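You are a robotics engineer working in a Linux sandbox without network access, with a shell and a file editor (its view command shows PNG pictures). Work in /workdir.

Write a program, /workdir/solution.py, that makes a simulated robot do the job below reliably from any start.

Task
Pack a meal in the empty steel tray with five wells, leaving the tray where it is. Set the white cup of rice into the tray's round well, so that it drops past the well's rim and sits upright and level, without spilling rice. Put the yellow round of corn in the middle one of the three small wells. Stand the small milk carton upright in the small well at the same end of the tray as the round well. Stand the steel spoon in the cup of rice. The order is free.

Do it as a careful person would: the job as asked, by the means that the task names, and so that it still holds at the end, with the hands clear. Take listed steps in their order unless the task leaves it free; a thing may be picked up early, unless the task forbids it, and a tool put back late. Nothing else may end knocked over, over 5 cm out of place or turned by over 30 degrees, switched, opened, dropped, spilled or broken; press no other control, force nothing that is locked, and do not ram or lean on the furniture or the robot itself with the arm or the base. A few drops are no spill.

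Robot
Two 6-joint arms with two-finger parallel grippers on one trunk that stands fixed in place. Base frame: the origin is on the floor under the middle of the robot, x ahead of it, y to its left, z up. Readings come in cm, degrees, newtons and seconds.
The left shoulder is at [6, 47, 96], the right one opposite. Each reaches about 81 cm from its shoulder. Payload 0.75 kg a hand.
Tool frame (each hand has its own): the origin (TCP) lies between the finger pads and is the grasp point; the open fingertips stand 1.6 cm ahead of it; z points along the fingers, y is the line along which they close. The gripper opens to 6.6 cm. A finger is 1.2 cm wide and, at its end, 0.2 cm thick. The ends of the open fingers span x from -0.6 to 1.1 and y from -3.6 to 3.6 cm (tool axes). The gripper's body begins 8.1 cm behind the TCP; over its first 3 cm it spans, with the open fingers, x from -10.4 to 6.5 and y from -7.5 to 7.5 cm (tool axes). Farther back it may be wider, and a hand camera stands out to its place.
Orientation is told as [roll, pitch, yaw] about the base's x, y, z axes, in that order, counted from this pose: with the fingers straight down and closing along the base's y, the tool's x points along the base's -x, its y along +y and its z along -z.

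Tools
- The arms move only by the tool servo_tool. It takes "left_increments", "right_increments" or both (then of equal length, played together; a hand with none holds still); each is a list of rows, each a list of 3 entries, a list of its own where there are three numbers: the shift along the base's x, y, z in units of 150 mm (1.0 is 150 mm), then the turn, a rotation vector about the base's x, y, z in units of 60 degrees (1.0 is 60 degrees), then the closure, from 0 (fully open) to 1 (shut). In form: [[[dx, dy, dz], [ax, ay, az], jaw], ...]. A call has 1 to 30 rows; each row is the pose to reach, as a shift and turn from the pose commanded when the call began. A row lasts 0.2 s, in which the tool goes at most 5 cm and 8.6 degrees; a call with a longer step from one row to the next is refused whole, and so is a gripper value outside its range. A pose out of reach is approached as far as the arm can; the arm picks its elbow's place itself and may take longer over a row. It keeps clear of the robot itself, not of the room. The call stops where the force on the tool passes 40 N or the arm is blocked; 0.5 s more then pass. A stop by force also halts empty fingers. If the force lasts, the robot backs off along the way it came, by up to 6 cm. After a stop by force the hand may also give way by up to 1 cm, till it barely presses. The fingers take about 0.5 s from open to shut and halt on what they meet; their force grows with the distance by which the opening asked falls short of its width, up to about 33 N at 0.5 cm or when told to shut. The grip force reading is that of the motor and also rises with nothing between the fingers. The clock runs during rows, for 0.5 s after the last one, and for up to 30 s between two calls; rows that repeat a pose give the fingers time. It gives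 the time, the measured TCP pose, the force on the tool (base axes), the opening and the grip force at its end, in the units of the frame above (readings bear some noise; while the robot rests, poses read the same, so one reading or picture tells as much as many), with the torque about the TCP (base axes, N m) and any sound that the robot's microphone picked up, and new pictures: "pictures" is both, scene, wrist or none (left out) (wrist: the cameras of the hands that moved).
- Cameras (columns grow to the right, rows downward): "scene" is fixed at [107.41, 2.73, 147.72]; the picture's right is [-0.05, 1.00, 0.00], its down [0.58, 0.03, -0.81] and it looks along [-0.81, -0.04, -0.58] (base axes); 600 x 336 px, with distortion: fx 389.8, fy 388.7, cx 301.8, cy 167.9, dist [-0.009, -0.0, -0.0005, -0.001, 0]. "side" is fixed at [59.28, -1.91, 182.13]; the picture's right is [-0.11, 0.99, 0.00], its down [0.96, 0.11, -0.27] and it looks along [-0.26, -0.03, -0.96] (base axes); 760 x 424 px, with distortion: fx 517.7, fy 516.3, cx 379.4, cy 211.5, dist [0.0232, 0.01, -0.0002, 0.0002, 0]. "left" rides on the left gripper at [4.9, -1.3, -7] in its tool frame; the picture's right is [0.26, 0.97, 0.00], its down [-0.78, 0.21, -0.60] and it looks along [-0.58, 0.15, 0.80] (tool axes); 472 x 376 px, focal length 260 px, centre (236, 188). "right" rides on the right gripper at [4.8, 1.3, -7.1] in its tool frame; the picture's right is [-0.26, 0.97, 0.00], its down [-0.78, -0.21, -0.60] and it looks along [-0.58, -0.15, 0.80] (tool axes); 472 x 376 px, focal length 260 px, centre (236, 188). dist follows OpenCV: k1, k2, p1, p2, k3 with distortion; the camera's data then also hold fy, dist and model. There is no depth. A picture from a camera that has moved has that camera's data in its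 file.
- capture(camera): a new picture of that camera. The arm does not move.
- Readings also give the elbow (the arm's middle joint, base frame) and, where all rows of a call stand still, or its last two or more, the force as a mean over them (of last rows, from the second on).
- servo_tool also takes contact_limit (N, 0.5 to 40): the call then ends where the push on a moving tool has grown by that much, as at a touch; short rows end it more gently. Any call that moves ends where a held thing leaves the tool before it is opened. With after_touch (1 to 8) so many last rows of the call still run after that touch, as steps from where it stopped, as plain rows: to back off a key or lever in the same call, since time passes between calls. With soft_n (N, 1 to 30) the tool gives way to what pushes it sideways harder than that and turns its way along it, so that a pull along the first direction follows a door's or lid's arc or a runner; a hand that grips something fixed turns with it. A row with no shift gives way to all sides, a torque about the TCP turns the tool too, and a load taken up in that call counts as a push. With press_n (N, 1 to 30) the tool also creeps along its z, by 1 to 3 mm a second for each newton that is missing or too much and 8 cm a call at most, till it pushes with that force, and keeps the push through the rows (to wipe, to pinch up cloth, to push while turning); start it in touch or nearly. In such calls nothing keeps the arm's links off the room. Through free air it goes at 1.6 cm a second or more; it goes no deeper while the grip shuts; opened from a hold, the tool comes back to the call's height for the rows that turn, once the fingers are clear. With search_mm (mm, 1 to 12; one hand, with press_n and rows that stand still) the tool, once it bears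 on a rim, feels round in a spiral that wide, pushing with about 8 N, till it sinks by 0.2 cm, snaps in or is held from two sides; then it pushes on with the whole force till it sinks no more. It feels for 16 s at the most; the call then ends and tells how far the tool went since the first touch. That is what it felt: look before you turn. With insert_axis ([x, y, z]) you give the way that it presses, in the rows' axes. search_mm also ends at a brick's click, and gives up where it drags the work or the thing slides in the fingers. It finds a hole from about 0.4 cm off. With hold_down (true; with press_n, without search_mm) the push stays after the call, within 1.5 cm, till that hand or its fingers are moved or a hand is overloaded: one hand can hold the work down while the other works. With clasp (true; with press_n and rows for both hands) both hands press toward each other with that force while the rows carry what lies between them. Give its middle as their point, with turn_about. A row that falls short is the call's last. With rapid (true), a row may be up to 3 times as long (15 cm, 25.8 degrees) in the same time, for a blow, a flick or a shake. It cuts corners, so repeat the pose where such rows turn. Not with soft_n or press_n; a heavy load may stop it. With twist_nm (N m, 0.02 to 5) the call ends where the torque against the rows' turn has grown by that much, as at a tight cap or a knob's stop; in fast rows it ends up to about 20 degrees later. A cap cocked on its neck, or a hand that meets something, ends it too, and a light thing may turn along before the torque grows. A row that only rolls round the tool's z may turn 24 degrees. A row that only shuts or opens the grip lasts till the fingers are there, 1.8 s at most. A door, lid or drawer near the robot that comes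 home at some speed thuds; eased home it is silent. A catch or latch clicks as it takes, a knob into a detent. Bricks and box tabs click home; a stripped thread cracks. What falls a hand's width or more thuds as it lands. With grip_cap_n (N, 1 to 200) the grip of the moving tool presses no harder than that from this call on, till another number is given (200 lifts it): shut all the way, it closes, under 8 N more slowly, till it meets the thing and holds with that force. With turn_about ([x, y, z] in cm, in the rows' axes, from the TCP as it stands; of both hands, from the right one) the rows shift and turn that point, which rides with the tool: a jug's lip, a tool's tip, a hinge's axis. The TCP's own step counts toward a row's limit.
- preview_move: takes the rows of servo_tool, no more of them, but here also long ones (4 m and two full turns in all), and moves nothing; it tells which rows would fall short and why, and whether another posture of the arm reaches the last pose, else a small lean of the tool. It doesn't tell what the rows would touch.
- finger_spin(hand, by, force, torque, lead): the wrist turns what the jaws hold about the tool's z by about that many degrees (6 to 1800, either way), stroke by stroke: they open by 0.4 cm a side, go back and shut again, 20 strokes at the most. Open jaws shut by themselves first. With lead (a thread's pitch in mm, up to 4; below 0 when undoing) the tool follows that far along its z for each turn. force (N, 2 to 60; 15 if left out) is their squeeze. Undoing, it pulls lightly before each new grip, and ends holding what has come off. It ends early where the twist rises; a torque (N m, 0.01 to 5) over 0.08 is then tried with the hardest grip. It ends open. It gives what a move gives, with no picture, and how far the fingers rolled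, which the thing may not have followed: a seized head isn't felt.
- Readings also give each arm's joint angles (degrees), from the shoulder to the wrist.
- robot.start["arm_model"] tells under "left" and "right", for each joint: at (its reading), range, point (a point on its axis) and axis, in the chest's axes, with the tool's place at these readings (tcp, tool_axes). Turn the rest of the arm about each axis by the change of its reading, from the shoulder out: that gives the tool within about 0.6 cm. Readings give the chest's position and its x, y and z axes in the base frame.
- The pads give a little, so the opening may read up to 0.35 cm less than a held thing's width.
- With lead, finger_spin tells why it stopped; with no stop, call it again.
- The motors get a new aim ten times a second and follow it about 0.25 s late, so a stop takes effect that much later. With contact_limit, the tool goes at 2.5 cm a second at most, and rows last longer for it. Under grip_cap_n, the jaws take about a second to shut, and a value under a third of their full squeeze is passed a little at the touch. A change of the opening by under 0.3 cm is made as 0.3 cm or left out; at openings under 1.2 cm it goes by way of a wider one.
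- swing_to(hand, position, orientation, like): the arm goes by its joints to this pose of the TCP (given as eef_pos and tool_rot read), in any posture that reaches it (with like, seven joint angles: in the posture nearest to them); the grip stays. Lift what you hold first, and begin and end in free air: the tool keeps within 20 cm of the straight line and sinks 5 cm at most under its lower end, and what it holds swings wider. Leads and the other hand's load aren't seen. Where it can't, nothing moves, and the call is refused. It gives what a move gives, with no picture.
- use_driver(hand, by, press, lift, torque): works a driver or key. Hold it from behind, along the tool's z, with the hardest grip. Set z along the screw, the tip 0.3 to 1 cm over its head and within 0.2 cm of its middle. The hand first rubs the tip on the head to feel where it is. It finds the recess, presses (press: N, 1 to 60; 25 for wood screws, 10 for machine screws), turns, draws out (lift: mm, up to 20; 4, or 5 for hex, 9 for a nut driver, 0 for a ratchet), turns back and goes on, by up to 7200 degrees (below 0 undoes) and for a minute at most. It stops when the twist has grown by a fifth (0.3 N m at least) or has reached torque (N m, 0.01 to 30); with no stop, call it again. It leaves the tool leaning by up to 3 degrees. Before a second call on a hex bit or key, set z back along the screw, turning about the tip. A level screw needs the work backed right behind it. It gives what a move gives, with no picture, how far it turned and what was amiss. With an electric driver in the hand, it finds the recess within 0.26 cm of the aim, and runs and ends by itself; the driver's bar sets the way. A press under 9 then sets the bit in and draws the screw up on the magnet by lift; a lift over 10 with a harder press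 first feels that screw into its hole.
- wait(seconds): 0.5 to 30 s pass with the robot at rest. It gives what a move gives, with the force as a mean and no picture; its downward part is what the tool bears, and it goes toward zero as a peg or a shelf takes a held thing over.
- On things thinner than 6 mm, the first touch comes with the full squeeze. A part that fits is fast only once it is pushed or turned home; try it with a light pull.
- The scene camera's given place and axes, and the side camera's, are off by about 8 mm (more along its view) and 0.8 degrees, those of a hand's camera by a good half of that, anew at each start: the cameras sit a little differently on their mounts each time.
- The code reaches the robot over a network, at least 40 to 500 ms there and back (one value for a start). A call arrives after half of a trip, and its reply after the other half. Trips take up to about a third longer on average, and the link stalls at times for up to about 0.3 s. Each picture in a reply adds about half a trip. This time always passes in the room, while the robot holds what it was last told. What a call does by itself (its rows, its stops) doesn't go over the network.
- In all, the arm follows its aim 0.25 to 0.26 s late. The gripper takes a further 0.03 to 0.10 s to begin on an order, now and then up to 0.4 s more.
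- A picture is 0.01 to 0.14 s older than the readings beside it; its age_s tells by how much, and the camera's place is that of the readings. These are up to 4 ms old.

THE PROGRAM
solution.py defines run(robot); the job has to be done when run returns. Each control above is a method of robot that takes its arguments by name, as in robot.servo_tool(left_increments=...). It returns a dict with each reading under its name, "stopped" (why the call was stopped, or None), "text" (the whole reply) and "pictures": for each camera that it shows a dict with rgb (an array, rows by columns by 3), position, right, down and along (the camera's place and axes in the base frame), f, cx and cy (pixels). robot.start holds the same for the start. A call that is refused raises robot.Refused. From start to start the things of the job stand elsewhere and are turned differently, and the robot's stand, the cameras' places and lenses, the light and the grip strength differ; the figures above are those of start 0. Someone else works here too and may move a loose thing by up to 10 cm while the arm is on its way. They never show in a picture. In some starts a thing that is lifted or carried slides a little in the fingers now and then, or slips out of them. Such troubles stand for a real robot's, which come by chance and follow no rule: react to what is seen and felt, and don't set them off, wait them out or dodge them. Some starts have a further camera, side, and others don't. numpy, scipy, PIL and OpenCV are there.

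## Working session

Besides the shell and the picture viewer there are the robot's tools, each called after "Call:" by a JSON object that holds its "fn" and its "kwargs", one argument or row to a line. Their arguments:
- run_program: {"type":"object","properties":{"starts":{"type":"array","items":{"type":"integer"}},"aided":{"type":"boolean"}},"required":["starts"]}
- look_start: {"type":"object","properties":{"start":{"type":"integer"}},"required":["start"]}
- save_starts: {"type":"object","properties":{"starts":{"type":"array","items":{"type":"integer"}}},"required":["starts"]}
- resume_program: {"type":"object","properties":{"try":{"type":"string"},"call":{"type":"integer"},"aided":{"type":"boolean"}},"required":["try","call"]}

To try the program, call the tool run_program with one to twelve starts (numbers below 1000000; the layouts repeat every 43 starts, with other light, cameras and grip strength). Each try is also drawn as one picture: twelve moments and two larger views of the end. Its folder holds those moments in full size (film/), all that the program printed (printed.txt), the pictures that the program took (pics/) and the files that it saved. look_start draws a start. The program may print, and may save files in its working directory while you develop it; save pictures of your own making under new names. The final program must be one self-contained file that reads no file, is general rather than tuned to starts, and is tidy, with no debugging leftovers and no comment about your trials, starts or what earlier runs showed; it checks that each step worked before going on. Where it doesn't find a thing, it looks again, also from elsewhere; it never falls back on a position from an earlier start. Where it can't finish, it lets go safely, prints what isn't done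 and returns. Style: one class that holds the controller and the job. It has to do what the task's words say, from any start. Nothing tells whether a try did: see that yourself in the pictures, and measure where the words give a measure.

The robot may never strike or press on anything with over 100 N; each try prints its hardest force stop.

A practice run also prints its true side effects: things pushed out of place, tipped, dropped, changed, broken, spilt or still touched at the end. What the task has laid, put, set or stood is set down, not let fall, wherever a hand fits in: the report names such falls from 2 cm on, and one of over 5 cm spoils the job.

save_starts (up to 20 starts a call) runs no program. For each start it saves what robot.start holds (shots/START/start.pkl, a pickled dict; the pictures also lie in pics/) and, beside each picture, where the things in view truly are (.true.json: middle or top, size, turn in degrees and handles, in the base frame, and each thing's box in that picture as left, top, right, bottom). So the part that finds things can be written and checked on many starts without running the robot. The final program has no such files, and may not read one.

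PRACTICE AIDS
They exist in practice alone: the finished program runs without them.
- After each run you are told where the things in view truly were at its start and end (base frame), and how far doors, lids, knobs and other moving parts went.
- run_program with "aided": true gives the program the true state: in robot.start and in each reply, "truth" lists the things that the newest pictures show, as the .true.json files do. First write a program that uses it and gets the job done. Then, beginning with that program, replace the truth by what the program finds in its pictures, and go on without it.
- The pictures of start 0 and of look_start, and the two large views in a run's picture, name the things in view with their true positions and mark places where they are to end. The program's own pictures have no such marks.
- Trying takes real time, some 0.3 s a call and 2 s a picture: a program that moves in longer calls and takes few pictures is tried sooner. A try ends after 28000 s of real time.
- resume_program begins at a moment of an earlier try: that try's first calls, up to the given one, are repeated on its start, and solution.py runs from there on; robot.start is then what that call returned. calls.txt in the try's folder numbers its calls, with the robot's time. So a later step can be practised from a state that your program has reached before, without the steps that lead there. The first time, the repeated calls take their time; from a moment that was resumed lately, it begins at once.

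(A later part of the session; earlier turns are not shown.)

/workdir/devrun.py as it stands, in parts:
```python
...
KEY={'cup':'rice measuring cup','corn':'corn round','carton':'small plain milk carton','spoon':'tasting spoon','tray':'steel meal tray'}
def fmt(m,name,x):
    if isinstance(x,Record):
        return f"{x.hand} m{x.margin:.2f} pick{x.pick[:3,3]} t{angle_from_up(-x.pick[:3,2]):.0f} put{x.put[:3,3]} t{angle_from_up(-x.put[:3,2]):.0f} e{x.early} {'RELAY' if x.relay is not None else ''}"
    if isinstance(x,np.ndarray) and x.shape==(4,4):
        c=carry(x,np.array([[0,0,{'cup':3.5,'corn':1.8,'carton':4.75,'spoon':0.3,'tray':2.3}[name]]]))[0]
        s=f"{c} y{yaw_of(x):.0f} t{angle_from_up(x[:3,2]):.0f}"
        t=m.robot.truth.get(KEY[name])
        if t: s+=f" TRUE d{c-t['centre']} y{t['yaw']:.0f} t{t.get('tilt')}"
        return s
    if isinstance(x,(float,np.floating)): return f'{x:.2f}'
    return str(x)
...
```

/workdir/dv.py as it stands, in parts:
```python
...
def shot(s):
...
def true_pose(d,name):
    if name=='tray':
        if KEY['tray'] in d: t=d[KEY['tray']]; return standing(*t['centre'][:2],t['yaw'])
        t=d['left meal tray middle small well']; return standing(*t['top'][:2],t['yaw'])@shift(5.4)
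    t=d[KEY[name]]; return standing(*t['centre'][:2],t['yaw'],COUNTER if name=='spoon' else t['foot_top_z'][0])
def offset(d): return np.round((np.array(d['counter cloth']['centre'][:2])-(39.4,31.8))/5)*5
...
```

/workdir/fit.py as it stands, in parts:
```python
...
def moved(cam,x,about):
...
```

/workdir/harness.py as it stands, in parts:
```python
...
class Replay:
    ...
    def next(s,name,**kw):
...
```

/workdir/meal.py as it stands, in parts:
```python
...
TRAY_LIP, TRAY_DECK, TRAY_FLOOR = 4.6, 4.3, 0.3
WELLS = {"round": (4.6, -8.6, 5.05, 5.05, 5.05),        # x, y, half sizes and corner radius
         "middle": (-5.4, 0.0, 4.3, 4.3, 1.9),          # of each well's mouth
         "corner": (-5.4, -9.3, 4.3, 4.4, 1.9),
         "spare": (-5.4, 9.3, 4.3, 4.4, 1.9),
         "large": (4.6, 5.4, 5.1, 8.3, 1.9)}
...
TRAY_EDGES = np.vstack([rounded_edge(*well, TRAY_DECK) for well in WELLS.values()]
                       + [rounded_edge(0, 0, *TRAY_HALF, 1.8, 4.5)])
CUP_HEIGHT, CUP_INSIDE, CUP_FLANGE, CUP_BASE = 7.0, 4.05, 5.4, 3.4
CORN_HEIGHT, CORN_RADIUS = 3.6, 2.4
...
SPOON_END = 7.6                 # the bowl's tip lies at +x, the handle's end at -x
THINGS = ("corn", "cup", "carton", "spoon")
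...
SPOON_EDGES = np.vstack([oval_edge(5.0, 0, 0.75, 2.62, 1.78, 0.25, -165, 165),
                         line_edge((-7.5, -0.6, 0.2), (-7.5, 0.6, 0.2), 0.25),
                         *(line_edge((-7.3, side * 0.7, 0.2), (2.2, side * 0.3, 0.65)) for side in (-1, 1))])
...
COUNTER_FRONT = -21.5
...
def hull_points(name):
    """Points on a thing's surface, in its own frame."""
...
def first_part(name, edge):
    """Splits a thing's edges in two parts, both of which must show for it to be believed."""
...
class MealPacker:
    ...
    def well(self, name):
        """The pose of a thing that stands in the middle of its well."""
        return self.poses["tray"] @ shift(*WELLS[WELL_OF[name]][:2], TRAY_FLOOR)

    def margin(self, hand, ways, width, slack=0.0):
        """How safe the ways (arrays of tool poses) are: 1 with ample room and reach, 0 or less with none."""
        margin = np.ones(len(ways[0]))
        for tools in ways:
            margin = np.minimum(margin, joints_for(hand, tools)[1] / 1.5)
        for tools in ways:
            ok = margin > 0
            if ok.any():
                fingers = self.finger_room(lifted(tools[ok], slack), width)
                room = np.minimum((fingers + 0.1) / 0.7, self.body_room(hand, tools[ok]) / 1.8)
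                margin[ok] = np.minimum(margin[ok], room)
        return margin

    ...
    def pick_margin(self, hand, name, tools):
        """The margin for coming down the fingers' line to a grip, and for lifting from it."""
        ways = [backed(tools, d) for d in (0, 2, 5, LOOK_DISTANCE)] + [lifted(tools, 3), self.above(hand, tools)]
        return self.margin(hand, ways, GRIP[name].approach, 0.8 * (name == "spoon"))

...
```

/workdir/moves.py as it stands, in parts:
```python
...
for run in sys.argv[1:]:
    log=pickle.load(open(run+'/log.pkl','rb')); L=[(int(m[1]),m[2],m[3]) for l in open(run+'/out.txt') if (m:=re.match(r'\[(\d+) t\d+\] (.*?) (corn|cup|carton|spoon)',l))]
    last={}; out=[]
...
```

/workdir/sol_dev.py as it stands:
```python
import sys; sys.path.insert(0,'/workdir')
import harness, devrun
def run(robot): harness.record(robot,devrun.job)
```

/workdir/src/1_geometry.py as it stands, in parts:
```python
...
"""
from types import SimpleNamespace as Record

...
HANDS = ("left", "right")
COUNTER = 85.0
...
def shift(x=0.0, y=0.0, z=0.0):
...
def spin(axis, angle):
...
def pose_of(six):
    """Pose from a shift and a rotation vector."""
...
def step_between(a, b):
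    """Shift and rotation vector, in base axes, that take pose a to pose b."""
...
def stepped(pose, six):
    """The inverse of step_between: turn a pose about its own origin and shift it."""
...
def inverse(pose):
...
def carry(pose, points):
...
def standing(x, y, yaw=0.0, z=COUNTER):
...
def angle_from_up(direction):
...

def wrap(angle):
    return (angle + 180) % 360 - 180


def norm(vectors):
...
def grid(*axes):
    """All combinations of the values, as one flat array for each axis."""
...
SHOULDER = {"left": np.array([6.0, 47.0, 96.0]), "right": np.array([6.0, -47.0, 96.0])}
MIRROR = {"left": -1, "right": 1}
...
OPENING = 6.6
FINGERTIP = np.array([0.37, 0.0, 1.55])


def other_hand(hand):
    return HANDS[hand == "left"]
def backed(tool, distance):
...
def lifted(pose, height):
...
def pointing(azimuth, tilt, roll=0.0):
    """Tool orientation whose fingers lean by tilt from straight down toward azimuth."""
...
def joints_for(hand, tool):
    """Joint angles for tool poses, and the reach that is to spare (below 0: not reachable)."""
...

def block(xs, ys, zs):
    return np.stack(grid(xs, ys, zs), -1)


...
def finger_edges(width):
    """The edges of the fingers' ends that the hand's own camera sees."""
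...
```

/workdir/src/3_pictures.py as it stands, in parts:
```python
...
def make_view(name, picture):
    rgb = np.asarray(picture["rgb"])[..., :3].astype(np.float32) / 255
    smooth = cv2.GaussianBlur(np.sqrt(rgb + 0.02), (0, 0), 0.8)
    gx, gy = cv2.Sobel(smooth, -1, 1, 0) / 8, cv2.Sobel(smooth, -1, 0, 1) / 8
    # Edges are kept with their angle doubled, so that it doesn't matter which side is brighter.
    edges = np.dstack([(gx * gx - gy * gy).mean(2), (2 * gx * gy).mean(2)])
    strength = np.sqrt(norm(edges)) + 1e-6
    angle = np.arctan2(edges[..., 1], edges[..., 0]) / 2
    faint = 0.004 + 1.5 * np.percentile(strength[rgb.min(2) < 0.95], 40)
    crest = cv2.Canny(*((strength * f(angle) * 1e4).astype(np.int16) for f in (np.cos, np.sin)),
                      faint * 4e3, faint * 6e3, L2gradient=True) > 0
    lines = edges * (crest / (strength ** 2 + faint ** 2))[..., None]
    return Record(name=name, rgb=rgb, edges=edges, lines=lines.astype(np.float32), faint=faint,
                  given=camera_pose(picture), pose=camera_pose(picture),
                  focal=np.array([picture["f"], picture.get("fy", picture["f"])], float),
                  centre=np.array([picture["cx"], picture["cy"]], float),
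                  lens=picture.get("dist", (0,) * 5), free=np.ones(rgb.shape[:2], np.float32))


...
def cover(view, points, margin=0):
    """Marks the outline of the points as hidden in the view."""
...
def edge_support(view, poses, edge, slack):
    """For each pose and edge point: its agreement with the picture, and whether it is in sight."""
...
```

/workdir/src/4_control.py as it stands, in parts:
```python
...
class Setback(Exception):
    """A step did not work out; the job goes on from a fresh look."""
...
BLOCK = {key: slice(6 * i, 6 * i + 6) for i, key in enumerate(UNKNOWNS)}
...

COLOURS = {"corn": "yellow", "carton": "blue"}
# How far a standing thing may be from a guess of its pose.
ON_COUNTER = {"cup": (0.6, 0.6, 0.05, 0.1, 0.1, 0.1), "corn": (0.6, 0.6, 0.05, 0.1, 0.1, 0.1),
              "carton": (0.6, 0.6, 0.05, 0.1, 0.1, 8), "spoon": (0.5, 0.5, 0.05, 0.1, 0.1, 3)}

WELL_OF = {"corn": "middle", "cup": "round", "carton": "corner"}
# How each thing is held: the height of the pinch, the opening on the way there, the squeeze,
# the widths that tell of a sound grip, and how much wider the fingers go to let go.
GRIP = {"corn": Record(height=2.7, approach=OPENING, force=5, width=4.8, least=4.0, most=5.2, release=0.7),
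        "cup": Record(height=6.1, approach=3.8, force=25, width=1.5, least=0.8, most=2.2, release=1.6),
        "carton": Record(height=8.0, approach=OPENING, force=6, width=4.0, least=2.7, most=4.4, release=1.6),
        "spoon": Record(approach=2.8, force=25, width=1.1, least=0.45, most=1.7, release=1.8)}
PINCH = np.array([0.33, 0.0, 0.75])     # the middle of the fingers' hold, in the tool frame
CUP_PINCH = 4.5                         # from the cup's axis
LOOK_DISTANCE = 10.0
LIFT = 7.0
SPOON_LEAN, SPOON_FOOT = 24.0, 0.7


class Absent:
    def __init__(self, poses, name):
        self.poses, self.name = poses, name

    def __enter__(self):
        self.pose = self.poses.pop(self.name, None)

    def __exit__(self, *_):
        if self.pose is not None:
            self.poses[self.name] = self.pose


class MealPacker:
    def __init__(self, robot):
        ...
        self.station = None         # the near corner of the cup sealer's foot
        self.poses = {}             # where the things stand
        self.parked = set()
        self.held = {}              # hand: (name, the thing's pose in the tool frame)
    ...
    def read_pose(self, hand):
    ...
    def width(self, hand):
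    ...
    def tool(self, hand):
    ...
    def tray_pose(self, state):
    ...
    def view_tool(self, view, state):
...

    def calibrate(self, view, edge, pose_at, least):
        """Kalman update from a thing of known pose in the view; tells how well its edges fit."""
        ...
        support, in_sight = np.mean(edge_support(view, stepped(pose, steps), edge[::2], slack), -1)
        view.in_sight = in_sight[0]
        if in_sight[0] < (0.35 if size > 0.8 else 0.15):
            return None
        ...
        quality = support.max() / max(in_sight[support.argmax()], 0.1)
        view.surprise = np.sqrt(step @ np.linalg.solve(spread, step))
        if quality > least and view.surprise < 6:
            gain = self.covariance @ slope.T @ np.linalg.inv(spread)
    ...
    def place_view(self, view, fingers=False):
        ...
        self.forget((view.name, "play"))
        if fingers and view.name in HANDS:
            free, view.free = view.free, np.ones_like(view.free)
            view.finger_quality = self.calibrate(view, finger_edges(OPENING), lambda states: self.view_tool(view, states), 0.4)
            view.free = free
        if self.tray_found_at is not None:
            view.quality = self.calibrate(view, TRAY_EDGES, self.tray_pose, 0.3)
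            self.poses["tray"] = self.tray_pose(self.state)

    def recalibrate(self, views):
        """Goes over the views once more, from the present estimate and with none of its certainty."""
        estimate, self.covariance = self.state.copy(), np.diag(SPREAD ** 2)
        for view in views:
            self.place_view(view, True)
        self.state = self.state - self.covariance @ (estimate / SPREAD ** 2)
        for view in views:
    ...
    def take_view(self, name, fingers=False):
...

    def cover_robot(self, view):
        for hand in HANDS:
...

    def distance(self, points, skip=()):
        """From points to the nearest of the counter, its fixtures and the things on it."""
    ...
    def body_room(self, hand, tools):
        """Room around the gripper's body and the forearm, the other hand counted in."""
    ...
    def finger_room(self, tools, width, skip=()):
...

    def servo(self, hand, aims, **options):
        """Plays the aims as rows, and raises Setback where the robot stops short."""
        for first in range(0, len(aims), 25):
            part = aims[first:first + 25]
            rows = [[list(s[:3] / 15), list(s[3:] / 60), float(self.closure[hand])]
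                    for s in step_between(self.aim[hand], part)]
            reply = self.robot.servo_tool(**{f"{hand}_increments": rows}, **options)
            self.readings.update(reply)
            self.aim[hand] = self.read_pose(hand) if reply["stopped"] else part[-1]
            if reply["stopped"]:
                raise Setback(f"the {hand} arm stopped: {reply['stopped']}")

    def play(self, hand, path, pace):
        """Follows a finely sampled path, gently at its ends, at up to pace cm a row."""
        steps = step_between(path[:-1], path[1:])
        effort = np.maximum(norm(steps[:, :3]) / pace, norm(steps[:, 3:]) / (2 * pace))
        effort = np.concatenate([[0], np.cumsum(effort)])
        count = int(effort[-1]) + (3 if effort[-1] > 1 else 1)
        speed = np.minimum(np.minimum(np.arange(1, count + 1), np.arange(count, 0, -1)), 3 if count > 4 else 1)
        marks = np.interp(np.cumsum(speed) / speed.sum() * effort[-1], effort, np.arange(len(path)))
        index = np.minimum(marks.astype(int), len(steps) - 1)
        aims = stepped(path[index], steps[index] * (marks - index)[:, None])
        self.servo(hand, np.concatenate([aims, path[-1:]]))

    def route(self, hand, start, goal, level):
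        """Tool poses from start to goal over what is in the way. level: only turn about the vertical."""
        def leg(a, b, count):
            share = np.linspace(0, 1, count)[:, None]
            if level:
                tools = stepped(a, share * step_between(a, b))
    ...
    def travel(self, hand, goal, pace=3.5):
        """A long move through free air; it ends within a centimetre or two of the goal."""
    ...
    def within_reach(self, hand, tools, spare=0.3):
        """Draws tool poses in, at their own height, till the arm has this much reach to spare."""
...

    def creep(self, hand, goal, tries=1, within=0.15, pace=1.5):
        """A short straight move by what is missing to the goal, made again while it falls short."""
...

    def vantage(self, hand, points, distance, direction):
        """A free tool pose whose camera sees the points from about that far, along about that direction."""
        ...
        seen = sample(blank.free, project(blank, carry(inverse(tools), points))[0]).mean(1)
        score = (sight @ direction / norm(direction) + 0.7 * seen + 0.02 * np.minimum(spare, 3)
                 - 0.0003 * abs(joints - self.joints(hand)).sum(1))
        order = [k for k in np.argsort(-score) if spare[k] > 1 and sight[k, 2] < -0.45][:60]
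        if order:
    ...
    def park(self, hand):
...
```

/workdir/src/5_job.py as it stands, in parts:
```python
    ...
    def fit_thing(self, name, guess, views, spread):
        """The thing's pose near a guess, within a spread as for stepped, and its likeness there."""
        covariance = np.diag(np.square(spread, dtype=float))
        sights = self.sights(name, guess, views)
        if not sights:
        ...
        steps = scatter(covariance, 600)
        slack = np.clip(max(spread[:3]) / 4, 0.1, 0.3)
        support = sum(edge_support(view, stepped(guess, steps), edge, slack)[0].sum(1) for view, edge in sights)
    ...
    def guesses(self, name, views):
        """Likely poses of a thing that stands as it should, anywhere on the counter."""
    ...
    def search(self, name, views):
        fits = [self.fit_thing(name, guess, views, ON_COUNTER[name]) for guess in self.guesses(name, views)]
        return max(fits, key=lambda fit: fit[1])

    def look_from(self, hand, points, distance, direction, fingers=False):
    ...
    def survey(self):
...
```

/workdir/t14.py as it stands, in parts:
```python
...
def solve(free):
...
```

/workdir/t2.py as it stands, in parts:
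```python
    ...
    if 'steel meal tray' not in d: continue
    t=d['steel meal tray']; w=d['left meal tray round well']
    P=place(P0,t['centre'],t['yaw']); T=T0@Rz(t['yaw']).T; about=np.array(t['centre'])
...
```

```bash
cd /workdir && cp sol_dev.py solution.py && python - <<'E'
p='/workdir/src/1_geometry.py'; s=open(p).read()
s=s.replace("from types import SimpleNamespace as Record","from contextlib import contextmanager\nfrom types import SimpleNamespace as Record")
s=s.replace('''def wrap(angle):''','''def turn_between(a, b):
    """The angle between the orientations of two poses."""
    return np.degrees(np.arccos(np.clip(((a[..., :3, :3] * b[..., :3, :3]).sum((-1, -2)) - 1) / 2, -1, 1)))


def wrap(angle):''')
s=s.replace('''FINGERTIP = np.array([0.37, 0.0, 1.55])
''','''FINGERTIP = np.array([0.37, 0.0, 1.55])
PINCH = np.array([0.33, 0.0, 0.75])     # the middle of the fingers' hold
DOWN = np.array([0.0, 0.0, -1.0])
''')
open(p,'w').write(s)

p='/workdir/src/4_control.py'; s=open(p).read()
a=s.index('COLOURS = {'); b=s.index('class MealPacker:')
s=s[:a]+'''COLOURS = {"corn": "yellow", "carton": "blue"}
WELL_OF = {"corn": "middle", "cup": "round", "carton": "corner"}

# How far a thing may be from a guess of its pose, as spreads of shift and turn.
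ON_COUNTER = (0.6, 0.6, 0.05, 0.1, 0.1, 5)
CLOSE_UP = (0.7, 0.7, 0.25, 0.3, 0.3, 5)
LOOSE = (0.8, 0.8, 0.5, 5, 5, 6)
# Likenesses from which a thing is taken as seen: where it was expected, and anywhere.
CONFIRMED, FOUND = 0.28, 0.38

# How each thing is held: the opening on the way there, the squeeze, the usual width and the
# widths that tell of a sound grip, how much wider the fingers go to let go, how far it may
# slide and turn in them (tool axes), and the larger pivots about the pinch that are tried.
GRIP = {"corn": Record(approach=OPENING, force=5, width=4.8, least=4.0, most=5.2, release=0.7,
                       slide=(0.3, 0.1, 0.3, 1, 4, 1), pivots=(0,)),
        "cup": Record(approach=4.6, force=25, width=1.5, least=0.8, most=2.3, release=1.6,
                      slide=(0.4, 0.3, 0.5, 4, 4, 4), pivots=(0, -15, 15)),
        "carton": Record(approach=OPENING, force=6, width=4.0, least=2.7, most=4.4, release=1.6,
                         slide=(0.4, 0.1, 0.4, 1, 4, 1), pivots=(0, -20, 20, -45, 45, -70, 70)),
        "spoon": Record(approach=2.8, force=25, width=1.1, least=0.45, most=1.7, release=1.8,
                        slide=(0.5, 0.1, 0.3, 1, 7, 2), pivots=(0, -18, 18, -36, 36))}
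CUP_PINCH = 4.5                         # from the cup's axis
LOOK_DISTANCE = 10.0
LIFT = 7.0
SPOON_LEAN, SPOON_FOOT = 20.0, 0.8
BLOCKED = 18.0                          # N upward on a sinking tool, more than friction makes


'''+s[b:]
s=s.replace('''        self.poses = {}             # where the things stand
''','''        self.poses = {}             # where the things are, as far as that is known
        self.last_seen = {}         # where the things were that have to be found again
''')
s=s.replace('''        if self.tray_found_at is not None:
            view.quality = self.calibrate(view, TRAY_EDGES, self.tray_pose, 0.3)
            self.poses["tray"] = self.tray_pose(self.state)
''','''        if self.tray_found_at is not None:
            view.free = free.copy()
            loads = [(name, self.tool(hand) @ in_hand) for hand, (name, in_hand) in self.held.items()]
            for name, pose in loads + list(self.poses.items()):
                if name in ("cup", "carton"):
                    cover(view, carry(pose, hull_points(name)), 2)
            view.tray_fit = self.calibrate(view, TRAY_EDGES, self.tray_pose, 0.3)
            self.poses["tray"] = self.tray_pose(self.state)
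        view.free = free
''')
s=s.replace('''        if fingers and view.name in HANDS:
            free, view.free = view.free, np.ones_like(view.free)
            view.finger_quality = self.calibrate(view, finger_edges(OPENING), lambda states: self.view_tool(view, states), 0.4)
            view.free = free
''','''        free = view.free
        if fingers and view.name in HANDS:
            view.free = np.ones_like(free)
            self.calibrate(view, finger_edges(OPENING), lambda states: self.view_tool(view, states), 0.4)
''')
s=s.replace("        view.in_sight = in_sight[0]\n","")
s=s.replace('''        view.surprise = np.sqrt(step @ np.linalg.solve(spread, step))
        if quality > least and view.surprise < 6:''','''        if quality > least and step @ np.linalg.solve(spread, step) < 36:''')
s=s.replace('''    def calibrate(self, view''','''    def loosen_tray(self):
        """Allows for a nudge that the tray may have had."""
        self.covariance[BLOCK["tray"], BLOCK["tray"]] += np.diag(np.square((0.2, 0.2, 0, 0, 0, 0.6)))

    def calibrate(self, view''')
s=s.replace('''    def cover_robot(self''','''    def fixed_views(self):
        return [self.take_view(name) for name in self.fixed_cameras]

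    def cover_robot(self''')
a=s.index('    def servo(self'); b=s.index('    def route(self')
s=s[:a]+'''    def servo(self, hand, aims, **options):
        """Plays the aims as rows. Tells why the robot stopped short, if it did."""
        for first in range(0, len(aims), 25):
            part = aims[first:first + 25]
            rows = [[(s[:3] / 15).tolist(), (s[3:] / 60).tolist(), self.closure[hand]]
                    for s in step_between(self.aim[hand], part)]
            reply = self.robot.servo_tool(**{f"{hand}_increments": rows}, **options)
            self.readings.update(reply)
            if reply["stopped"]:
                self.aim[hand] = self.read_pose(hand)
                return reply["stopped"]
            self.aim[hand] = part[-1]
        return None

    def play(self, hand, path, pace):
        """Follows a finely sampled path at up to pace cm a row."""
        for _ in range(3):
            stop = self.servo(hand, paced(path, pace))
            if not stop:
                return
            self.log("stop", hand, stop[:90], self.joints(hand))
            # Only in a stretched arm can the joints' friction alone read as a force that stops it.
            if "force" not in stop or self.joints(hand)[2] > 62:
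                break
            nearest = norm(step_between(self.aim[hand], path) * (1, 1, 1, 0.3, 0.3, 0.3)).argmin()
            path = np.concatenate([self.aim[hand][None], path[nearest:]])
        raise Setback(f"the {hand} arm {stop.split(';')[0]}")

'''+s[b:]
a=s.index('    def creep(self'); b=s.index('    def vantage(self')
s=s[:a]+'''    def creep(self, hand, goal, tries=1, within=0.15):
        """A short straight move by what is missing to the goal, made again while it falls short.

        Tells whether the way was free: False where the tool has come down on something.
        """
        for attempt in range(tries):
            missing = step_between(self.tool(hand), goal)
            if attempt and norm(missing[:3]) < within and norm(missing[3:]) < 12 * within:
                break
            path = stepped(self.aim[hand], np.linspace(0, 1, 12)[:, None] * missing)
            self.play(hand, self.within_reach(hand, path), 1.5)
            if self.readings[f"{hand}_force"][2] > BLOCKED:
                return False
        return True

    def touch_down(self, hand, direction, seconds):
        """Lets the tool sink along a direction till it, or what it holds, bears lightly on something."""
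        before = self.read_pose(hand)
        stop = self.servo(hand, np.array([self.aim[hand]] * round(seconds / 0.2)),
                          press_n=3, insert_axis=direction.tolist())
        if not stop:
            self.aim[hand] = stepped(self.aim[hand], step_between(before, self.read_pose(hand)))

    def grip(self, hand, opening, force=200):
        self.closure[hand] = float(np.clip(1 - opening / OPENING, 0, 1))
        for _ in range(3):
            if not self.servo(hand, np.array([self.aim[hand]] * 3), grip_cap_n=force):
                break

    def rise(self, hand, height=LIFT + 2):
        self.creep(hand, self.above(hand, self.tool(hand), height))

    def above(self, hand, tools, height=LIFT):
        """Poses above these, drawn in toward the shoulder where the arm is too short for them."""
        return self.within_reach(hand, lifted(tools, height), 1.9)

'''+s[b:]
s=s.replace("if spare[k] > 1 and sight","if spare[k] > 2.5 and sight").replace("0.02 * np.minimum(spare, 3)","0.02 * np.minimum(spare, 5)")
s=s.replace('''    def distance(self, points, skip=()):''','''    @contextmanager
    def supposing(self, name, pose):
        """Has a thing at another pose, or off the map if that is None, for the time of a with block."""
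        actual = self.poses
        self.poses = {key: value for key, value in {**actual, name: pose}.items() if value is not None}
        yield
        self.poses = actual

    def distance(self, points, skip=()):''')
open(p,'w').write(s)

p='/workdir/src/1_geometry.py'; s=open(p).read()
s=s.replace('''def block(xs, ys, zs):''','''def paced(path, pace):
    """One pose for each row along a finely sampled path: up to pace cm a row, less at its ends."""
    steps = step_between(path[:-1], path[1:])
    effort = np.maximum(norm(steps[:, :3]) / pace, norm(steps[:, 3:]) / (2 * pace))
    effort = np.concatenate([[0], np.cumsum(effort)])
    count = int(effort[-1]) + (3 if effort[-1] > 1 else 1)
    speed = np.minimum(np.minimum(np.arange(1, count + 1), np.arange(count, 0, -1)), 3 if count > 4 else 1)
    marks = np.interp(np.cumsum(speed) / speed.sum() * effort[-1], effort, np.arange(len(path)))
    index = np.minimum(marks.astype(int), len(steps) - 1)
    return np.concatenate([stepped(path[index], steps[index] * (marks - index)[:, None]), path[-1:]])


def block(xs, ys, zs):''')
open(p,'w').write(s)

p='/workdir/src/3_pictures.py'; s=open(p).read()
s=s.replace('''free=np.ones(rgb.shape[:2], np.float32))''','''free=np.ones(rgb.shape[:2], np.float32), tray_fit=None)''')
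open(p,'w').write(s)

p='/workdir/src/5_job.py'; s=open(p).read()
s=s.replace('''        """The thing's pose near a guess, within a spread as for stepped, and its likeness there."""
        covariance = np.diag(np.square(spread, dtype=float))
''','''        """The thing's pose near a guess, and its likeness there.

        spread: six spreads of a step as for stepped, or rows of such steps that it may have made.
        """
        spread = np.diag(spread) if np.ndim(spread) == 1 else spread
        covariance = spread.T @ spread
''')
s=s.replace("slack = np.clip(max(spread[:3]) / 4, 0.1, 0.3)","slack = np.clip(np.sqrt(covariance.diagonal()[:3].max()) / 4, 0.1, 0.3)")
s=s.replace('''        fits = [self.fit_thing(name, guess, views, ON_COUNTER[name]) for guess in self.guesses(name, views)]
        return max(fits, key=lambda fit: fit[1])
''','''        """The likeliest pose of a thing in the views, and its likeness."""
        fits = [self.fit_thing(name, guess, views, ON_COUNTER) for guess in self.guesses(name, views)]
        if name in self.last_seen:
            fits.append(self.fit_thing(name, self.last_seen[name], views, LOOSE))
        return max(fits, key=lambda fit: fit[1])

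    def believe(self, name, fit, least):
        """Puts a thing on the map if its likeness is good enough, and else takes it off."""
        pose, likeness = fit
        self.log("believe" if likeness > least else "doubt", name, pose, likeness)
        if likeness > least:
            self.poses[name] = pose
        elif name in self.poses:
            self.last_seen[name] = self.poses.pop(name)
        return likeness > least

    def locate(self, name):
        """Looks for a thing around where it was last seen, then all over the counter."""
        if name in self.last_seen:
            x, y = self.last_seen[name][:2, 3]
            around = block(x + np.linspace(-10, 10, 5), y + np.linspace(-10, 10, 5), [COUNTER + 2])
            hand = min(HANDS, key=lambda hand: abs(SHOULDER[hand][1] - y))
            for each in HANDS:
                self.park(each)
            views = self.fixed_views()
            for direction in (DOWN, (0.6, 0, -1), (0, 0.7 * MIRROR[hand], -1), (0, -0.5 * MIRROR[hand], -1)):
                views += self.look_from(hand, around, 30, direction)
                if len(views) > len(self.fixed_cameras) + 1 and self.believe(name, self.search(name, views), FOUND):
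                    return
        if not self.believe(name, self.search(name, self.survey()), CONFIRMED):
            raise Setback(f"the {name} is nowhere to be seen")
''')
open(p,'w').write(s)
E
cat > src/6_plan.py <<'E'

    # ------------------------------------------------------------ planning

    def well(self, name):
        """The pose of a thing that stands in the middle of its well."""
        return self.poses["tray"] @ shift(*WELLS[WELL_OF[name]][:2], TRAY_FLOOR)

    def margin(self, hand, ways, width, slack=0.0):
        """How safe the ways (arrays of tool poses) are: 1 with ample room and reach, 0 or less with none."""
        shape = ways[0].shape[:-2]
        ways = [tools.reshape(-1, 4, 4) for tools in ways]
        margin = np.minimum(np.min([joints_for(hand, tools)[1] for tools in ways], 0) / 1.5, 1)
        for tools in ways:
            ok = margin > 0
            if ok.any():
                fingers = self.finger_room(lifted(tools[ok], slack), width)
                room = np.minimum((fingers + 0.1) / 0.7, self.body_room(hand, tools[ok]) / 1.6)
                margin[ok] = np.minimum(margin[ok], room)
        return np.where(margin > 0, margin, -1).reshape(shape)

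    def pick_margin(self, hand, name, tools):
        """The margin for coming down the fingers' line to a grip, and for lifting from it."""
        ways = [backed(tools, d) for d in (0, 2, 5, LOOK_DISTANCE)] + [lifted(tools, 3), self.above(hand, tools)]
        return self.margin(hand, ways, GRIP[name].approach, 0.8 * (name == "spoon"))

    def put_margin(self, hand, name, tools):
        ways = [lifted(tools, h) for h in (0, 2, 4)] + [self.above(hand, tools)]
        with self.supposing(name, None):
            return self.margin(hand, ways, GRIP[name].width + GRIP[name].release)

    def grips(self, name):
        """Tool poses in the thing's frame by (azimuth about its axis, kind of grip), and each kind's cost."""
        if name == "spoon":
            along, tilt, roll = grid((-3.0, -4.5, -6.0), (-15, 0, 15, 30, 45), (0, 180))
            grips = shift(along, 0, 0.3 * abs(np.sin(np.radians(tilt)))) @ pointing(0, tilt, roll) @ shift(*-FINGERTIP)
            return grips[None], 0.002 * abs(tilt - 20) - 0.03 * along
        height, tilt, roll, side = grid({"corn": (2.7, 3.1), "cup": (6.1,), "carton": (8.0,)}[name],
                                        (0, 15, 25, 35, 40, 45, 50, 55), (0, 180),
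                                        (-1, 1) if name == "cup" else (0,))
        azimuths = np.arange(0, 360, 90 if name == "carton" else 15)
        grips = (spin("z", azimuths)[:, None] @ shift(0, side * CUP_PINCH, height)
                 @ pointing(0, tilt, roll) @ shift(*-PINCH))
        return grips, 0.003 * tilt + 0.25 * (height - height.min())

    def goals(self, hand, name, spot):
        """Poses in which a thing may be let go, how far above its rest each is, and each one's cost.

        spot is a place on the counter, or None for the place that the job gives it.
        """
        if name == "spoon" and spot is None:
            azimuth, face = grid(np.arange(0, 360, 10), (0, 180))
            foot = CUP_INSIDE - 0.35 - (CUP_HEIGHT - SPOON_FOOT) * np.tan(np.radians(SPOON_LEAN))
            goals = (shift(*self.poses["cup"][:2, 3], COUNTER + TRAY_FLOOR) @ spin("z", azimuth)
                     @ shift(foot, 0, SPOON_FOOT) @ spin("y", 90 + SPOON_LEAN) @ spin("x", face)
                     @ shift(-SPOON_END, 0, -0.6))
            return goals, 0.0 * azimuth, 0.0 * azimuth
        # The corn lies deep in its well: where the hand doesn't fit, it is let go a little early.
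        early = (0.8,) if name == "spoon" else (0, 0.6, 1.2) if name == "corn" and spot is None else (0,)
        azimuth, early, nearer = grid(np.arange(0, 360, 15), early, (0, 0.8) if name != "cup" and spot is None else (0,))
        rest = self.well(name) if spot is None else spot
        toward = (SHOULDER[hand] - rest[:3, 3])[:2]
        goals = shift(*(nearer * toward[:, None] / norm(toward)), early) @ rest @ spin("z", azimuth)
        return goals, early, 0.3 * early + 0.4 * nearer + 0.08 * (azimuth % 90 > 0)

    def best_move(self, hand, name, picks, taking, grips, cost, spot):
        """Pairs the picks, by (azimuth, kind of grip), with the goals that the same kind of grip reaches."""
        goals, early, goal_cost = self.goals(hand, name, spot)
        puts = goals[:, None] @ grips
        putting = self.put_margin(hand, name, puts)
        taking, joints = taking[:, None], joints_for(hand, puts)[0]
        margin = np.minimum(taking, putting)
        turn = turn_between(picks[:, None], puts)
        if name != "spoon":
            twist = joints_for(hand, picks)[0][:, None, :, 5] - joints[..., 5]
            margin = np.where((turn < 140) & (abs(twist) < 170), margin, -1)
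        score = (margin + 0.1 * (taking + putting) - cost - goal_cost[:, None] - 0.0005 * turn
                 - 0.002 * np.maximum(45 - joints[..., 4], 0))
        i, j, k = np.unravel_index(score.argmax(), score.shape)
        return Record(hand=hand, name=name, spot=spot, pick=picks[i, k], put=puts[j, k], early=early[j],
                      margin=margin[i, j, k], score=score[i, j, k])

    def plan_move(self, name, spot=None):
        """The best way for either hand to take a thing to its place, or to a spot on the counter."""
        grips, cost = self.grips(name)
        picks = self.poses[name] @ grips
        plans = []
        for hand in HANDS:
            taking = self.pick_margin(hand, name, picks)
            kinds = taking.max(0) >= min(taking.max(), 0)
            plans.append(self.best_move(hand, name, picks[:, kinds], taking[:, kinds], grips[0, kinds], cost[kinds], spot))
        return max(plans, key=lambda plan: plan.score)

    def plan_put(self, hand, spot):
        """The best way to set down what the hand holds, as it lies in the fingers now."""
        name, in_hand = self.held[hand]
        return self.best_move(hand, name, self.tool(hand)[None, None], np.ones((1, 1)), inverse(in_hand)[None], 0, spot)

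    def free_spots(self, name, count):
        """Places on the counter with room for a thing, the best for both arms first."""
        spots = self.station + block(COUNTER_FRONT + np.arange(7, 34, 2), np.arange(6, 53, 2), [0])
        free = self.distance(spots + (0, 0, 1), ("counter", name)) - norm(hull_points(name)[:, :2]).max()
        far = np.max([norm(spots - SHOULDER[hand]) for hand in HANDS], 0)
        merit = np.where(free > 1.5, np.minimum(free, 7) - 0.4 * np.maximum(far - 64, 0), -np.inf)
        for _ in range(count):
            k = merit.argmax()
            if np.isfinite(merit[k]):
                merit[norm(spots - spots[k]) < 5] = -np.inf
                yield standing(*spots[k, :2])

    def plan_relay(self, name):
        """Plans to a free spot of the counter, from which the thing goes to its place more safely."""
        plans = []
        for spot in self.free_spots(name, 6):
            first = self.plan_move(name, spot)
            with self.supposing(name, lifted(first.put @ inverse(first.pick) @ self.poses[name], -first.early)):
                second = self.plan_move(name)
            first.margin, first.score = min(first.margin, second.margin), min(first.score, second.score) - 0.3
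            plans.append(first)
            if first.margin > 0.9:
                break
        return plans

    def choose_plan(self, names):
        """The plan for the first of these things that can be moved safely."""
        for name in names:
            plans = [self.plan_move(name)]
            if plans[0].score < 0.45:
                plans += self.plan_relay(name)
            plan = max(plans, key=lambda plan: plan.score)
            if plan.margin > 0:
                return plan
        raise Setback(f"there is no safe way to move the {' or the '.join(names)}")
E
cat > src/7_act.py <<'E'

    # ------------------------------------------------------------ picking

    def adjust(self, plan):
        """Looks at the thing that is to be picked, and moves the planned grip along with it."""
        name, before = plan.name, self.poses[plan.name]
        views = [self.take_view(plan.hand)]
        if not self.believe(name, self.fit_thing(name, before, views, CLOSE_UP), CONFIRMED):
            raise Setback(f"the {name} is no longer where it was")
        plan.pick = self.poses[name] @ inverse(before) @ plan.pick

    def sink(self, hand, goal, tries, within):
        if not self.creep(hand, goal, tries, within):
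            raise Setback(f"the {hand} hand came down on something")

    def pick(self, plan):
        hand, name, grip = plan.hand, plan.name, GRIP[plan.name]
        self.park(other_hand(hand))
        self.travel(hand, backed(plan.pick, LOOK_DISTANCE))
        self.adjust(plan)
        self.sink(hand, backed(plan.pick, 4), 2, 0.4)
        self.adjust(plan)
        self.grip(hand, grip.approach)
        self.sink(hand, backed(plan.pick, 2), 2, 0.25)
        if name == "spoon":
            self.creep(hand, lifted(plan.pick, 0.7), 3, 0.2)
            self.touch_down(hand, DOWN, 4.5)
        else:
            self.sink(hand, plan.pick, 3, 0.15)
        self.log("at grip", name, step_between(plan.pick, self.tool(hand)))
        self.grip(hand, 0, grip.force)
        self.log("shut", name, self.width(hand), self.readings[f"{hand}_grasp_force"])
        self.held[hand] = name, inverse(self.tool(hand)) @ self.poses.pop(name)
        self.check_grip(hand)
        self.rise(hand)
        self.look_at_load(hand, [self.take_view(hand)])

    def holds(self, hand):
        return hand in self.held and GRIP[self.held[hand][0]].least < self.width(hand) < GRIP[self.held[hand][0]].most

    def check_grip(self, hand):
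        if not self.holds(hand):
            raise Setback(f"the {self.held[hand][0]} is not in the {hand} hand")

    def look_at_load(self, hand, views):
        """Sees how the held thing has slid or pivoted in the fingers."""
        self.check_grip(hand)
        name, in_hand = self.held[hand]
        pinch = self.tool(hand) @ shift(*PINCH)
        best = CONFIRMED
        for pivot in GRIP[name].pivots:
            rest = spin("y", pivot) @ shift(*-PINCH) @ in_hand
            spread = 100 * step_between(pinch @ rest, pinch @ pose_of(np.diag(GRIP[name].slide) / 100) @ rest)
            pose, likeness = self.fit_thing(name, pinch @ rest, views, spread)
            if likeness - 0.08 * (pivot != 0) > best:
                best, self.held[hand] = likeness - 0.08 * (pivot != 0), (name, inverse(self.tool(hand)) @ pose)
            if best > 0.5:
                break
        self.log("load", name, self.tool(hand) @ self.held[hand][1], best, step_between(in_hand, self.held[hand][1]), self.width(hand))

    # ------------------------------------------------------------ putting

    def hover(self, hand, spot):
        """Brings the load over its goal, and returns the plan that fits what is seen from there."""
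        plan = self.plan_put(hand, spot)
        for _ in range(3):
            if plan.margin <= 0:
                break
            over = self.above(hand, plan.put, LIFT + 2 * (plan.name == "spoon"))
            self.travel(hand, over, 2.0)
            self.look_at_load(hand, [self.take_view(hand), *self.fixed_views()])
            earlier, plan = plan, self.plan_put(hand, spot)
            self.log("put plan", plan.name, plan)
            if plan.margin > 0 and norm(plan.put[:3, 3] - earlier.put[:3, 3]) < 2.5 and turn_between(plan.put, earlier.put) < 20:
                return plan
        raise Setback(f"the {plan.name} can't be set down as it is held")

    def put(self, hand, spot):
        plan = self.hover(hand, spot)
        name, in_hand = self.held[hand]
        lowest = 0.5 * (plan.early == 0)
        for height, tries in ((5, 3), (2.5, 2), (lowest, 3)):
            if not self.creep(hand, lifted(plan.put, height), tries, 0.25):
                break
        self.check_grip(hand)
        if plan.early == 0:
            self.touch_down(hand, (plan.put @ in_hand)[:3, 0] if name == "spoon" else DOWN, 3)
        self.log("at put", name, step_between(plan.put, self.tool(hand)), self.readings[f"{hand}_force"][2])
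        if self.tool(hand)[2, 3] - plan.put[2, 3] + plan.early > 2.2:
            raise Setback(f"the {name} doesn't go down into its place")
        self.let_go(hand, plan.early)
        return name

    def let_go(self, hand, early=0.0):
        """Opens the fingers, no wider than need be till they are clear, and takes the hand away."""
        name, in_hand = self.held.pop(hand)
        self.poses[name] = lifted(self.tool(hand) @ in_hand, -early)
        self.grip(hand, self.width(hand) + GRIP[name].release)
        self.loosen_tray()
        if name == "spoon":
            self.creep(hand, backed(self.tool(hand), 8))
        else:
            self.rise(hand)
        self.grip(hand, OPENING)

    # ------------------------------------------------------------ checking

    def in_place(self, name):
        """Whether the thing was last seen as the job wants it."""
        if name not in self.poses:
            return False
        pose = self.poses[name]
        if name == "spoon":
            if not self.in_place("cup"):
                return False
            tip = carry(pose, np.array([(SPOON_END, 0, 0.6)]))[0] - self.poses["cup"][:3, 3]
            return norm(tip[:2]) < CUP_INSIDE and tip[2] < 3.5 and angle_from_up(-pose[:3, 0]) < 55
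        if name == "corn":
            middle = carry(inverse(self.well(name)) @ pose, np.array([(0, 0, CORN_HEIGHT / 2)]))[0]
            return abs(middle[:2]).max() < 2.5 and middle[2] < 3.6
        foot = (inverse(self.well(name)) @ pose)[:3, 3]
        return abs(foot[:2]).max() < 2.8 and foot[2] < 1.2 and angle_from_up(pose[:3, 2]) < 9

    def fit_standing_spoon(self, views):
        """Tries the poses of a spoon that leans on the cup's rim, and fits the likeliest."""
        azimuth, lean, roll, depth = grid(np.arange(0, 360, 5), np.arange(12, 52, 4), (0, 60, 120), (0.8, 1.6))
        foot = CUP_INSIDE - (CUP_HEIGHT - depth) * np.tan(np.radians(lean))
        poses = (shift(*self.poses["cup"][:3, 3]) @ spin("z", azimuth) @ shift(foot, 0, depth)
                 @ spin("y", 90 + lean) @ spin("x", roll) @ shift(-SPOON_END, 0, -0.5))
        handle = SPOON_EDGES[~first_part("spoon", SPOON_EDGES)]
        support = sum(edge_support(view, poses, handle, 0.2)[0].sum(1) for view in views)
        fits = [self.fit_thing("spoon", poses[k], views, (0.3, 0.3, 0.4, 3, 3, 5)) for k in np.argsort(-support)[:5]]
        return max(fits, key=lambda fit: fit[1])

    def inspect(self, hand, name):
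        """Looks at what was just set down, and at whatever else should be in its place by now."""
        names = [each for each in THINGS if each == name or self.in_place(each)]
        points = np.vstack([carry(self.poses[each], hull_points(each)) for each in names])
        views = self.look_from(hand, points, 26, DOWN) + self.fixed_views()
        for each in names:
            if each == "spoon" and self.in_place(each):
                self.believe(each, self.fit_standing_spoon(views), CONFIRMED)
            else:
                self.believe(each, self.fit_thing(each, self.poses[each], views, (0.6, 0.6, 0.3, 2, 2, 5)), CONFIRMED)

    # ------------------------------------------------------------ the job

    def log(self, *what):
        pass

    def recover(self):
        """After a setback: clears the hands of what is around them, and notes what may have moved."""
        for hand in HANDS:
            if hand in self.held and not self.holds(hand):
                name, in_hand = self.held.pop(hand)
                self.last_seen[name] = self.tool(hand) @ in_hand
                self.grip(hand, min(self.width(hand) + 1.6, GRIP[name].approach))
            if hand not in self.parked:
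                self.rise(hand, float(np.clip(COUNTER + 18 - self.tool(hand)[2, 3], 1, LIFT + 2)))
                if hand not in self.held:
                    self.grip(hand, OPENING)
        self.loosen_tray()

    def step(self):
        """Takes the job one move further."""
        if self.held:
            hand, (name, _) = next(iter(self.held.items()))
            self.setbacks[name] += 1
            spots = [None] if self.setbacks[name] % 2 else []
            spot = next((spot for spot in [*spots, *self.free_spots(name, 8)] if self.plan_put(hand, spot).margin > 0), None)
        else:
            for name in THINGS:
                if name not in self.poses:
                    self.locate(name)
            todo = [name for name in THINGS if not self.in_place(name)]
            if not todo:
                return
            plan = self.choose_plan([name for name in todo if name != "spoon"] or todo)
            self.log("plan", plan.name, plan)
            hand, spot = plan.hand, plan.spot
            self.pick(plan)
        self.inspect(hand, self.put(hand, spot))

    def pack(self):
        self.setbacks = dict.fromkeys(THINGS, 0)
        views = self.survey()
        for name in THINGS:
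            self.believe(name, self.search(name, views), FOUND)
        for _ in range(14):
            if all(self.in_place(name) for name in THINGS):
                break
            try:
                self.step()
            except Setback as setback:
                print(f"Setback: {setback}.")
                self.recover()
        for hand in HANDS:
            self.park(hand)
        missing = [name for name in THINGS if not self.in_place(name)]
        print(f"Not done: the {', the '.join(missing)}." if missing else "The meal is packed.")


def run(robot):
    MealPacker(robot).pack()
E
sh build.sh
sed -i "s/'RELAY' if x.relay is not None/'RELAY' if x.spot is not None/" devrun.py
cat > t18.py <<'E'
from dv import *
import sys
PARK=lambda h: shift(27,-MIRROR[h]*33,114)@pointing(MIRROR[h]*50,0)
def setup(s,dx=0):
    st,d=shot(s); m=MealPacker.__new__(MealPacker); m.poses={n:shift(dx)@true_pose(d,n) for n in KEY}; m.station=np.r_[offset(d)+(50.5+dx,-34),85]
    m.tool=PARK; m.held={}; m.width=lambda h:6.6; return m
if __name__=='__main__':
  for s in map(int,sys.argv[2:]) if sys.argv[2:] else range(33):
    m=setup(s,float(sys.argv[1])); out=[]; t0=time.time(); todo=list(THINGS); low=1
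    while todo and len(out)<8:
        try: p=m.choose_plan([n for n in todo if n!='spoon'] or todo)
        except Setback as e: out.append(str(e)); low=-1; break
        n=p.name; h=p.hand
        r1=m.route(h,PARK(h),backed(p.pick,LOOK_DISTANCE),False)[1]
        m.held={h:(n,inverse(p.pick)@m.poses.pop(n))}; m.width=lambda h:GRIP[n].width
        r2=m.route(h,m.above(h,p.pick),m.above(h,p.put),n!='spoon')[1]
        m.poses[n]=lifted(p.put@m.held.pop(h)[1],-p.early); m.width=lambda h:6.6
        low=min(low,p.margin,r1,r2,1-0.2*(p.spot is not None))
        out.append(f"{n[:4]}{'*' if p.spot is not None else ' '}{h[0]} m{p.margin:4.2f} t{angle_from_up(-p.put[:3,2]):2.0f} e{p.early:.1f} r{min(r1,r2):.1f}")
        if p.spot is None: todo.remove(n)
    if low<0.85: print(f'{s:2}','|'.join(out),round(time.time()-t0),flush=True)
E
(python t18.py 0.8 $(seq 0 2 32) > /tmp/a.txt &  python t18.py 0.8 $(seq 1 2 32) > /tmp/b.txt; wait); cat /tmp/a.txt /tmp/b.txt
```

```text
 6 corn l m0.94 t35 e1.2 r3.0|cup r m0.60 t40 e0.0 r2.9|cart l m1.00 t45 e0.0 r2.9|spoo r m1.00 t80 e0.0 r2.8 2
10 corn*l m0.94 t15 e0.0 r2.8|corn r m1.00 t15 e0.6 r3.0|cup r m0.32 t45 e0.0 r2.9|cart r m1.00 t45 e0.0 r2.9|spoo r m0.54 t95 e0.0 r2.9 15
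18 corn*l m0.94 t 0 e0.0 r2.8|corn r m0.94 t40 e1.2 r3.0|cup r m1.00 t 0 e0.0 r2.8|cart l m1.00 t35 e0.0 r2.9|spoo r m1.00 t55 e0.0 r2.9 4
20 corn l m1.00 t40 e1.2 r3.0|cup*r m0.32 t 0 e0.0 r3.0|cup l m0.32 t45 e0.0 r2.9|cart*l m1.00 t40 e0.0 r2.9|cart r m1.00 t50 e0.0 r2.9|spoo r m1.00 t80 e0.0 r2.9 20
22 corn*l m1.00 t35 e0.0 r2.8|corn r m1.00 t40 e1.2 r3.0|cup r m1.00 t25 e0.0 r2.9|cart r m0.82 t50 e0.0 r2.9|spoo r m1.00 t55 e0.0 r2.9 5
26 corn l m0.74 t45 e1.2 r3.0|cup r m1.00 t15 e0.0 r2.9|cart l m1.00 t40 e0.0 r2.9|spoo r m1.00 t55 e0.0 r2.9 10
30 corn l m1.00 t25 e0.6 r2.9|cup*r m1.00 t 0 e0.0 r3.0|cup l m1.00 t35 e0.0 r2.8|cart l m1.00 t50 e0.0 r2.9|spoo l m1.00 t55 e0.0 r2.9 4
 3 corn l m0.41 t50 e1.2 r2.9|cup*r m1.00 t 0 e0.0 r3.0|cup l m1.00 t35 e0.0 r2.9|cart l m1.00 t45 e0.0 r2.9|spoo l m1.00 t70 e0.0 r2.9 11
 5 corn*l m1.00 t35 e0.0 r2.8|corn r m1.00 t45 e1.2 r2.9|cup r m1.00 t 0 e0.0 r2.8|cart r m1.00 t40 e0.0 r2.9|spoo r m1.00 t55 e0.0 r2.9 4
13 corn l m0.77 t45 e1.2 r3.0|cup r m1.00 t15 e0.0 r2.9|cart l m1.00 t25 e0.0 r2.9|spoo r m1.00 t55 e0.0 r2.9 10
15 corn*l m0.95 t35 e0.0 r3.0|corn r m0.95 t40 e1.2 r3.0|cup r m1.00 t15 e0.0 r2.9|cart r m1.00 t25 e0.0 r2.9|spoo r m1.00 t70 e0.0 r2.9 4
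17 corn*l m1.00 t 0 e0.0 r2.8|corn r m1.00 t15 e0.6 r3.0|cup r m1.00 t35 e0.0 r2.9|cart r m1.00 t35 e0.0 r2.9|spoo r m1.00 t80 e0.0 r2.8 10
19 corn l m0.94 t45 e1.2 r3.0|cup l m0.74 t40 e0.0 r2.9|cart l m1.00 t35 e0.0 r2.9|spoo r m1.00 t80 e0.0 r2.9 4
25 corn*l m1.00 t15 e0.0 r3.0|corn r m1.00 t40 e1.2 r3.0|cup r m1.00 t 0 e0.0 r2.9|cart r m1.00 t25 e0.0 r2.9|spoo r m1.00 t55 e0.0 r2.9 5
29 corn l m1.00 t40 e1.2 r3.0|cup*r m1.00 t25 e0.0 r3.0|cup l m1.00 t 0 e0.0 r2.9|cart l m1.00 t35 e0.0 r2.9|spoo l m1.00 t55 e0.0 r2.9 7
```

```bash
cd /workdir && cat > rep.py <<'E'
"""rep.py runs... : what was unusual in these runs, and the true end state"""
from dv import *
import sys,re
def endstate(log):
    T={}
    for n,kw,r in log:
        for t in r.get('truth') or []: T[t['name']]=t
    if not T: return ''
    s=''
    for n,w in (('corn','middle small well'),('cup','round well'),('carton','corner well')):
        t=T[KEY[n]]; w=T['left meal tray '+w]; s+=f"{n[:4]} {norm(np.subtract(t['centre'][:2],w['top'][:2])):.1f} z{t['centre'][2]} t{t['tilt']}|"
    t=T[KEY['spoon']]; s+=f"spoon r{norm(np.subtract(t['centre'][:2],T[KEY['cup']]['centre'][:2])):.1f} z{t['centre'][2]} t{t['tilt']}"
    return s
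for run in sorted(sys.argv[1:],key=srun):
    log=pickle.load(open(run+'/log.pkl','rb')); L=open(run+'/out.txt').read().split('\n')
    lik=[float(l.split()[-1]) for l in L if ' believe ' in l]
    print('==',run[5:],endstate(log),'minlik',min(lik or [0]),L[-3][:40] if len(L)>2 else '',L[-2])
    for l in L[:-3]:
        if re.search('Setback|doubt| stop |Trace|Error|  File',l): print('  ',l[:200])
        elif ' at put ' in l or ' at grip ' in l:
            v=np.array(re.search(r'\[([^\]]*)\]',l[l.index(']')+1:])[1].split(),float)
            if norm(v[:3])>0.9: print('  ',l[:120])
        elif ' load ' in l:
            v=np.array(re.findall(r'\[([^\]]*)\]',l)[-1].split(),float)
            if norm(v[:3])>1.3 or norm(v[3:])>10: print('  ',l[:170])
E
```

```text
(no output)
```

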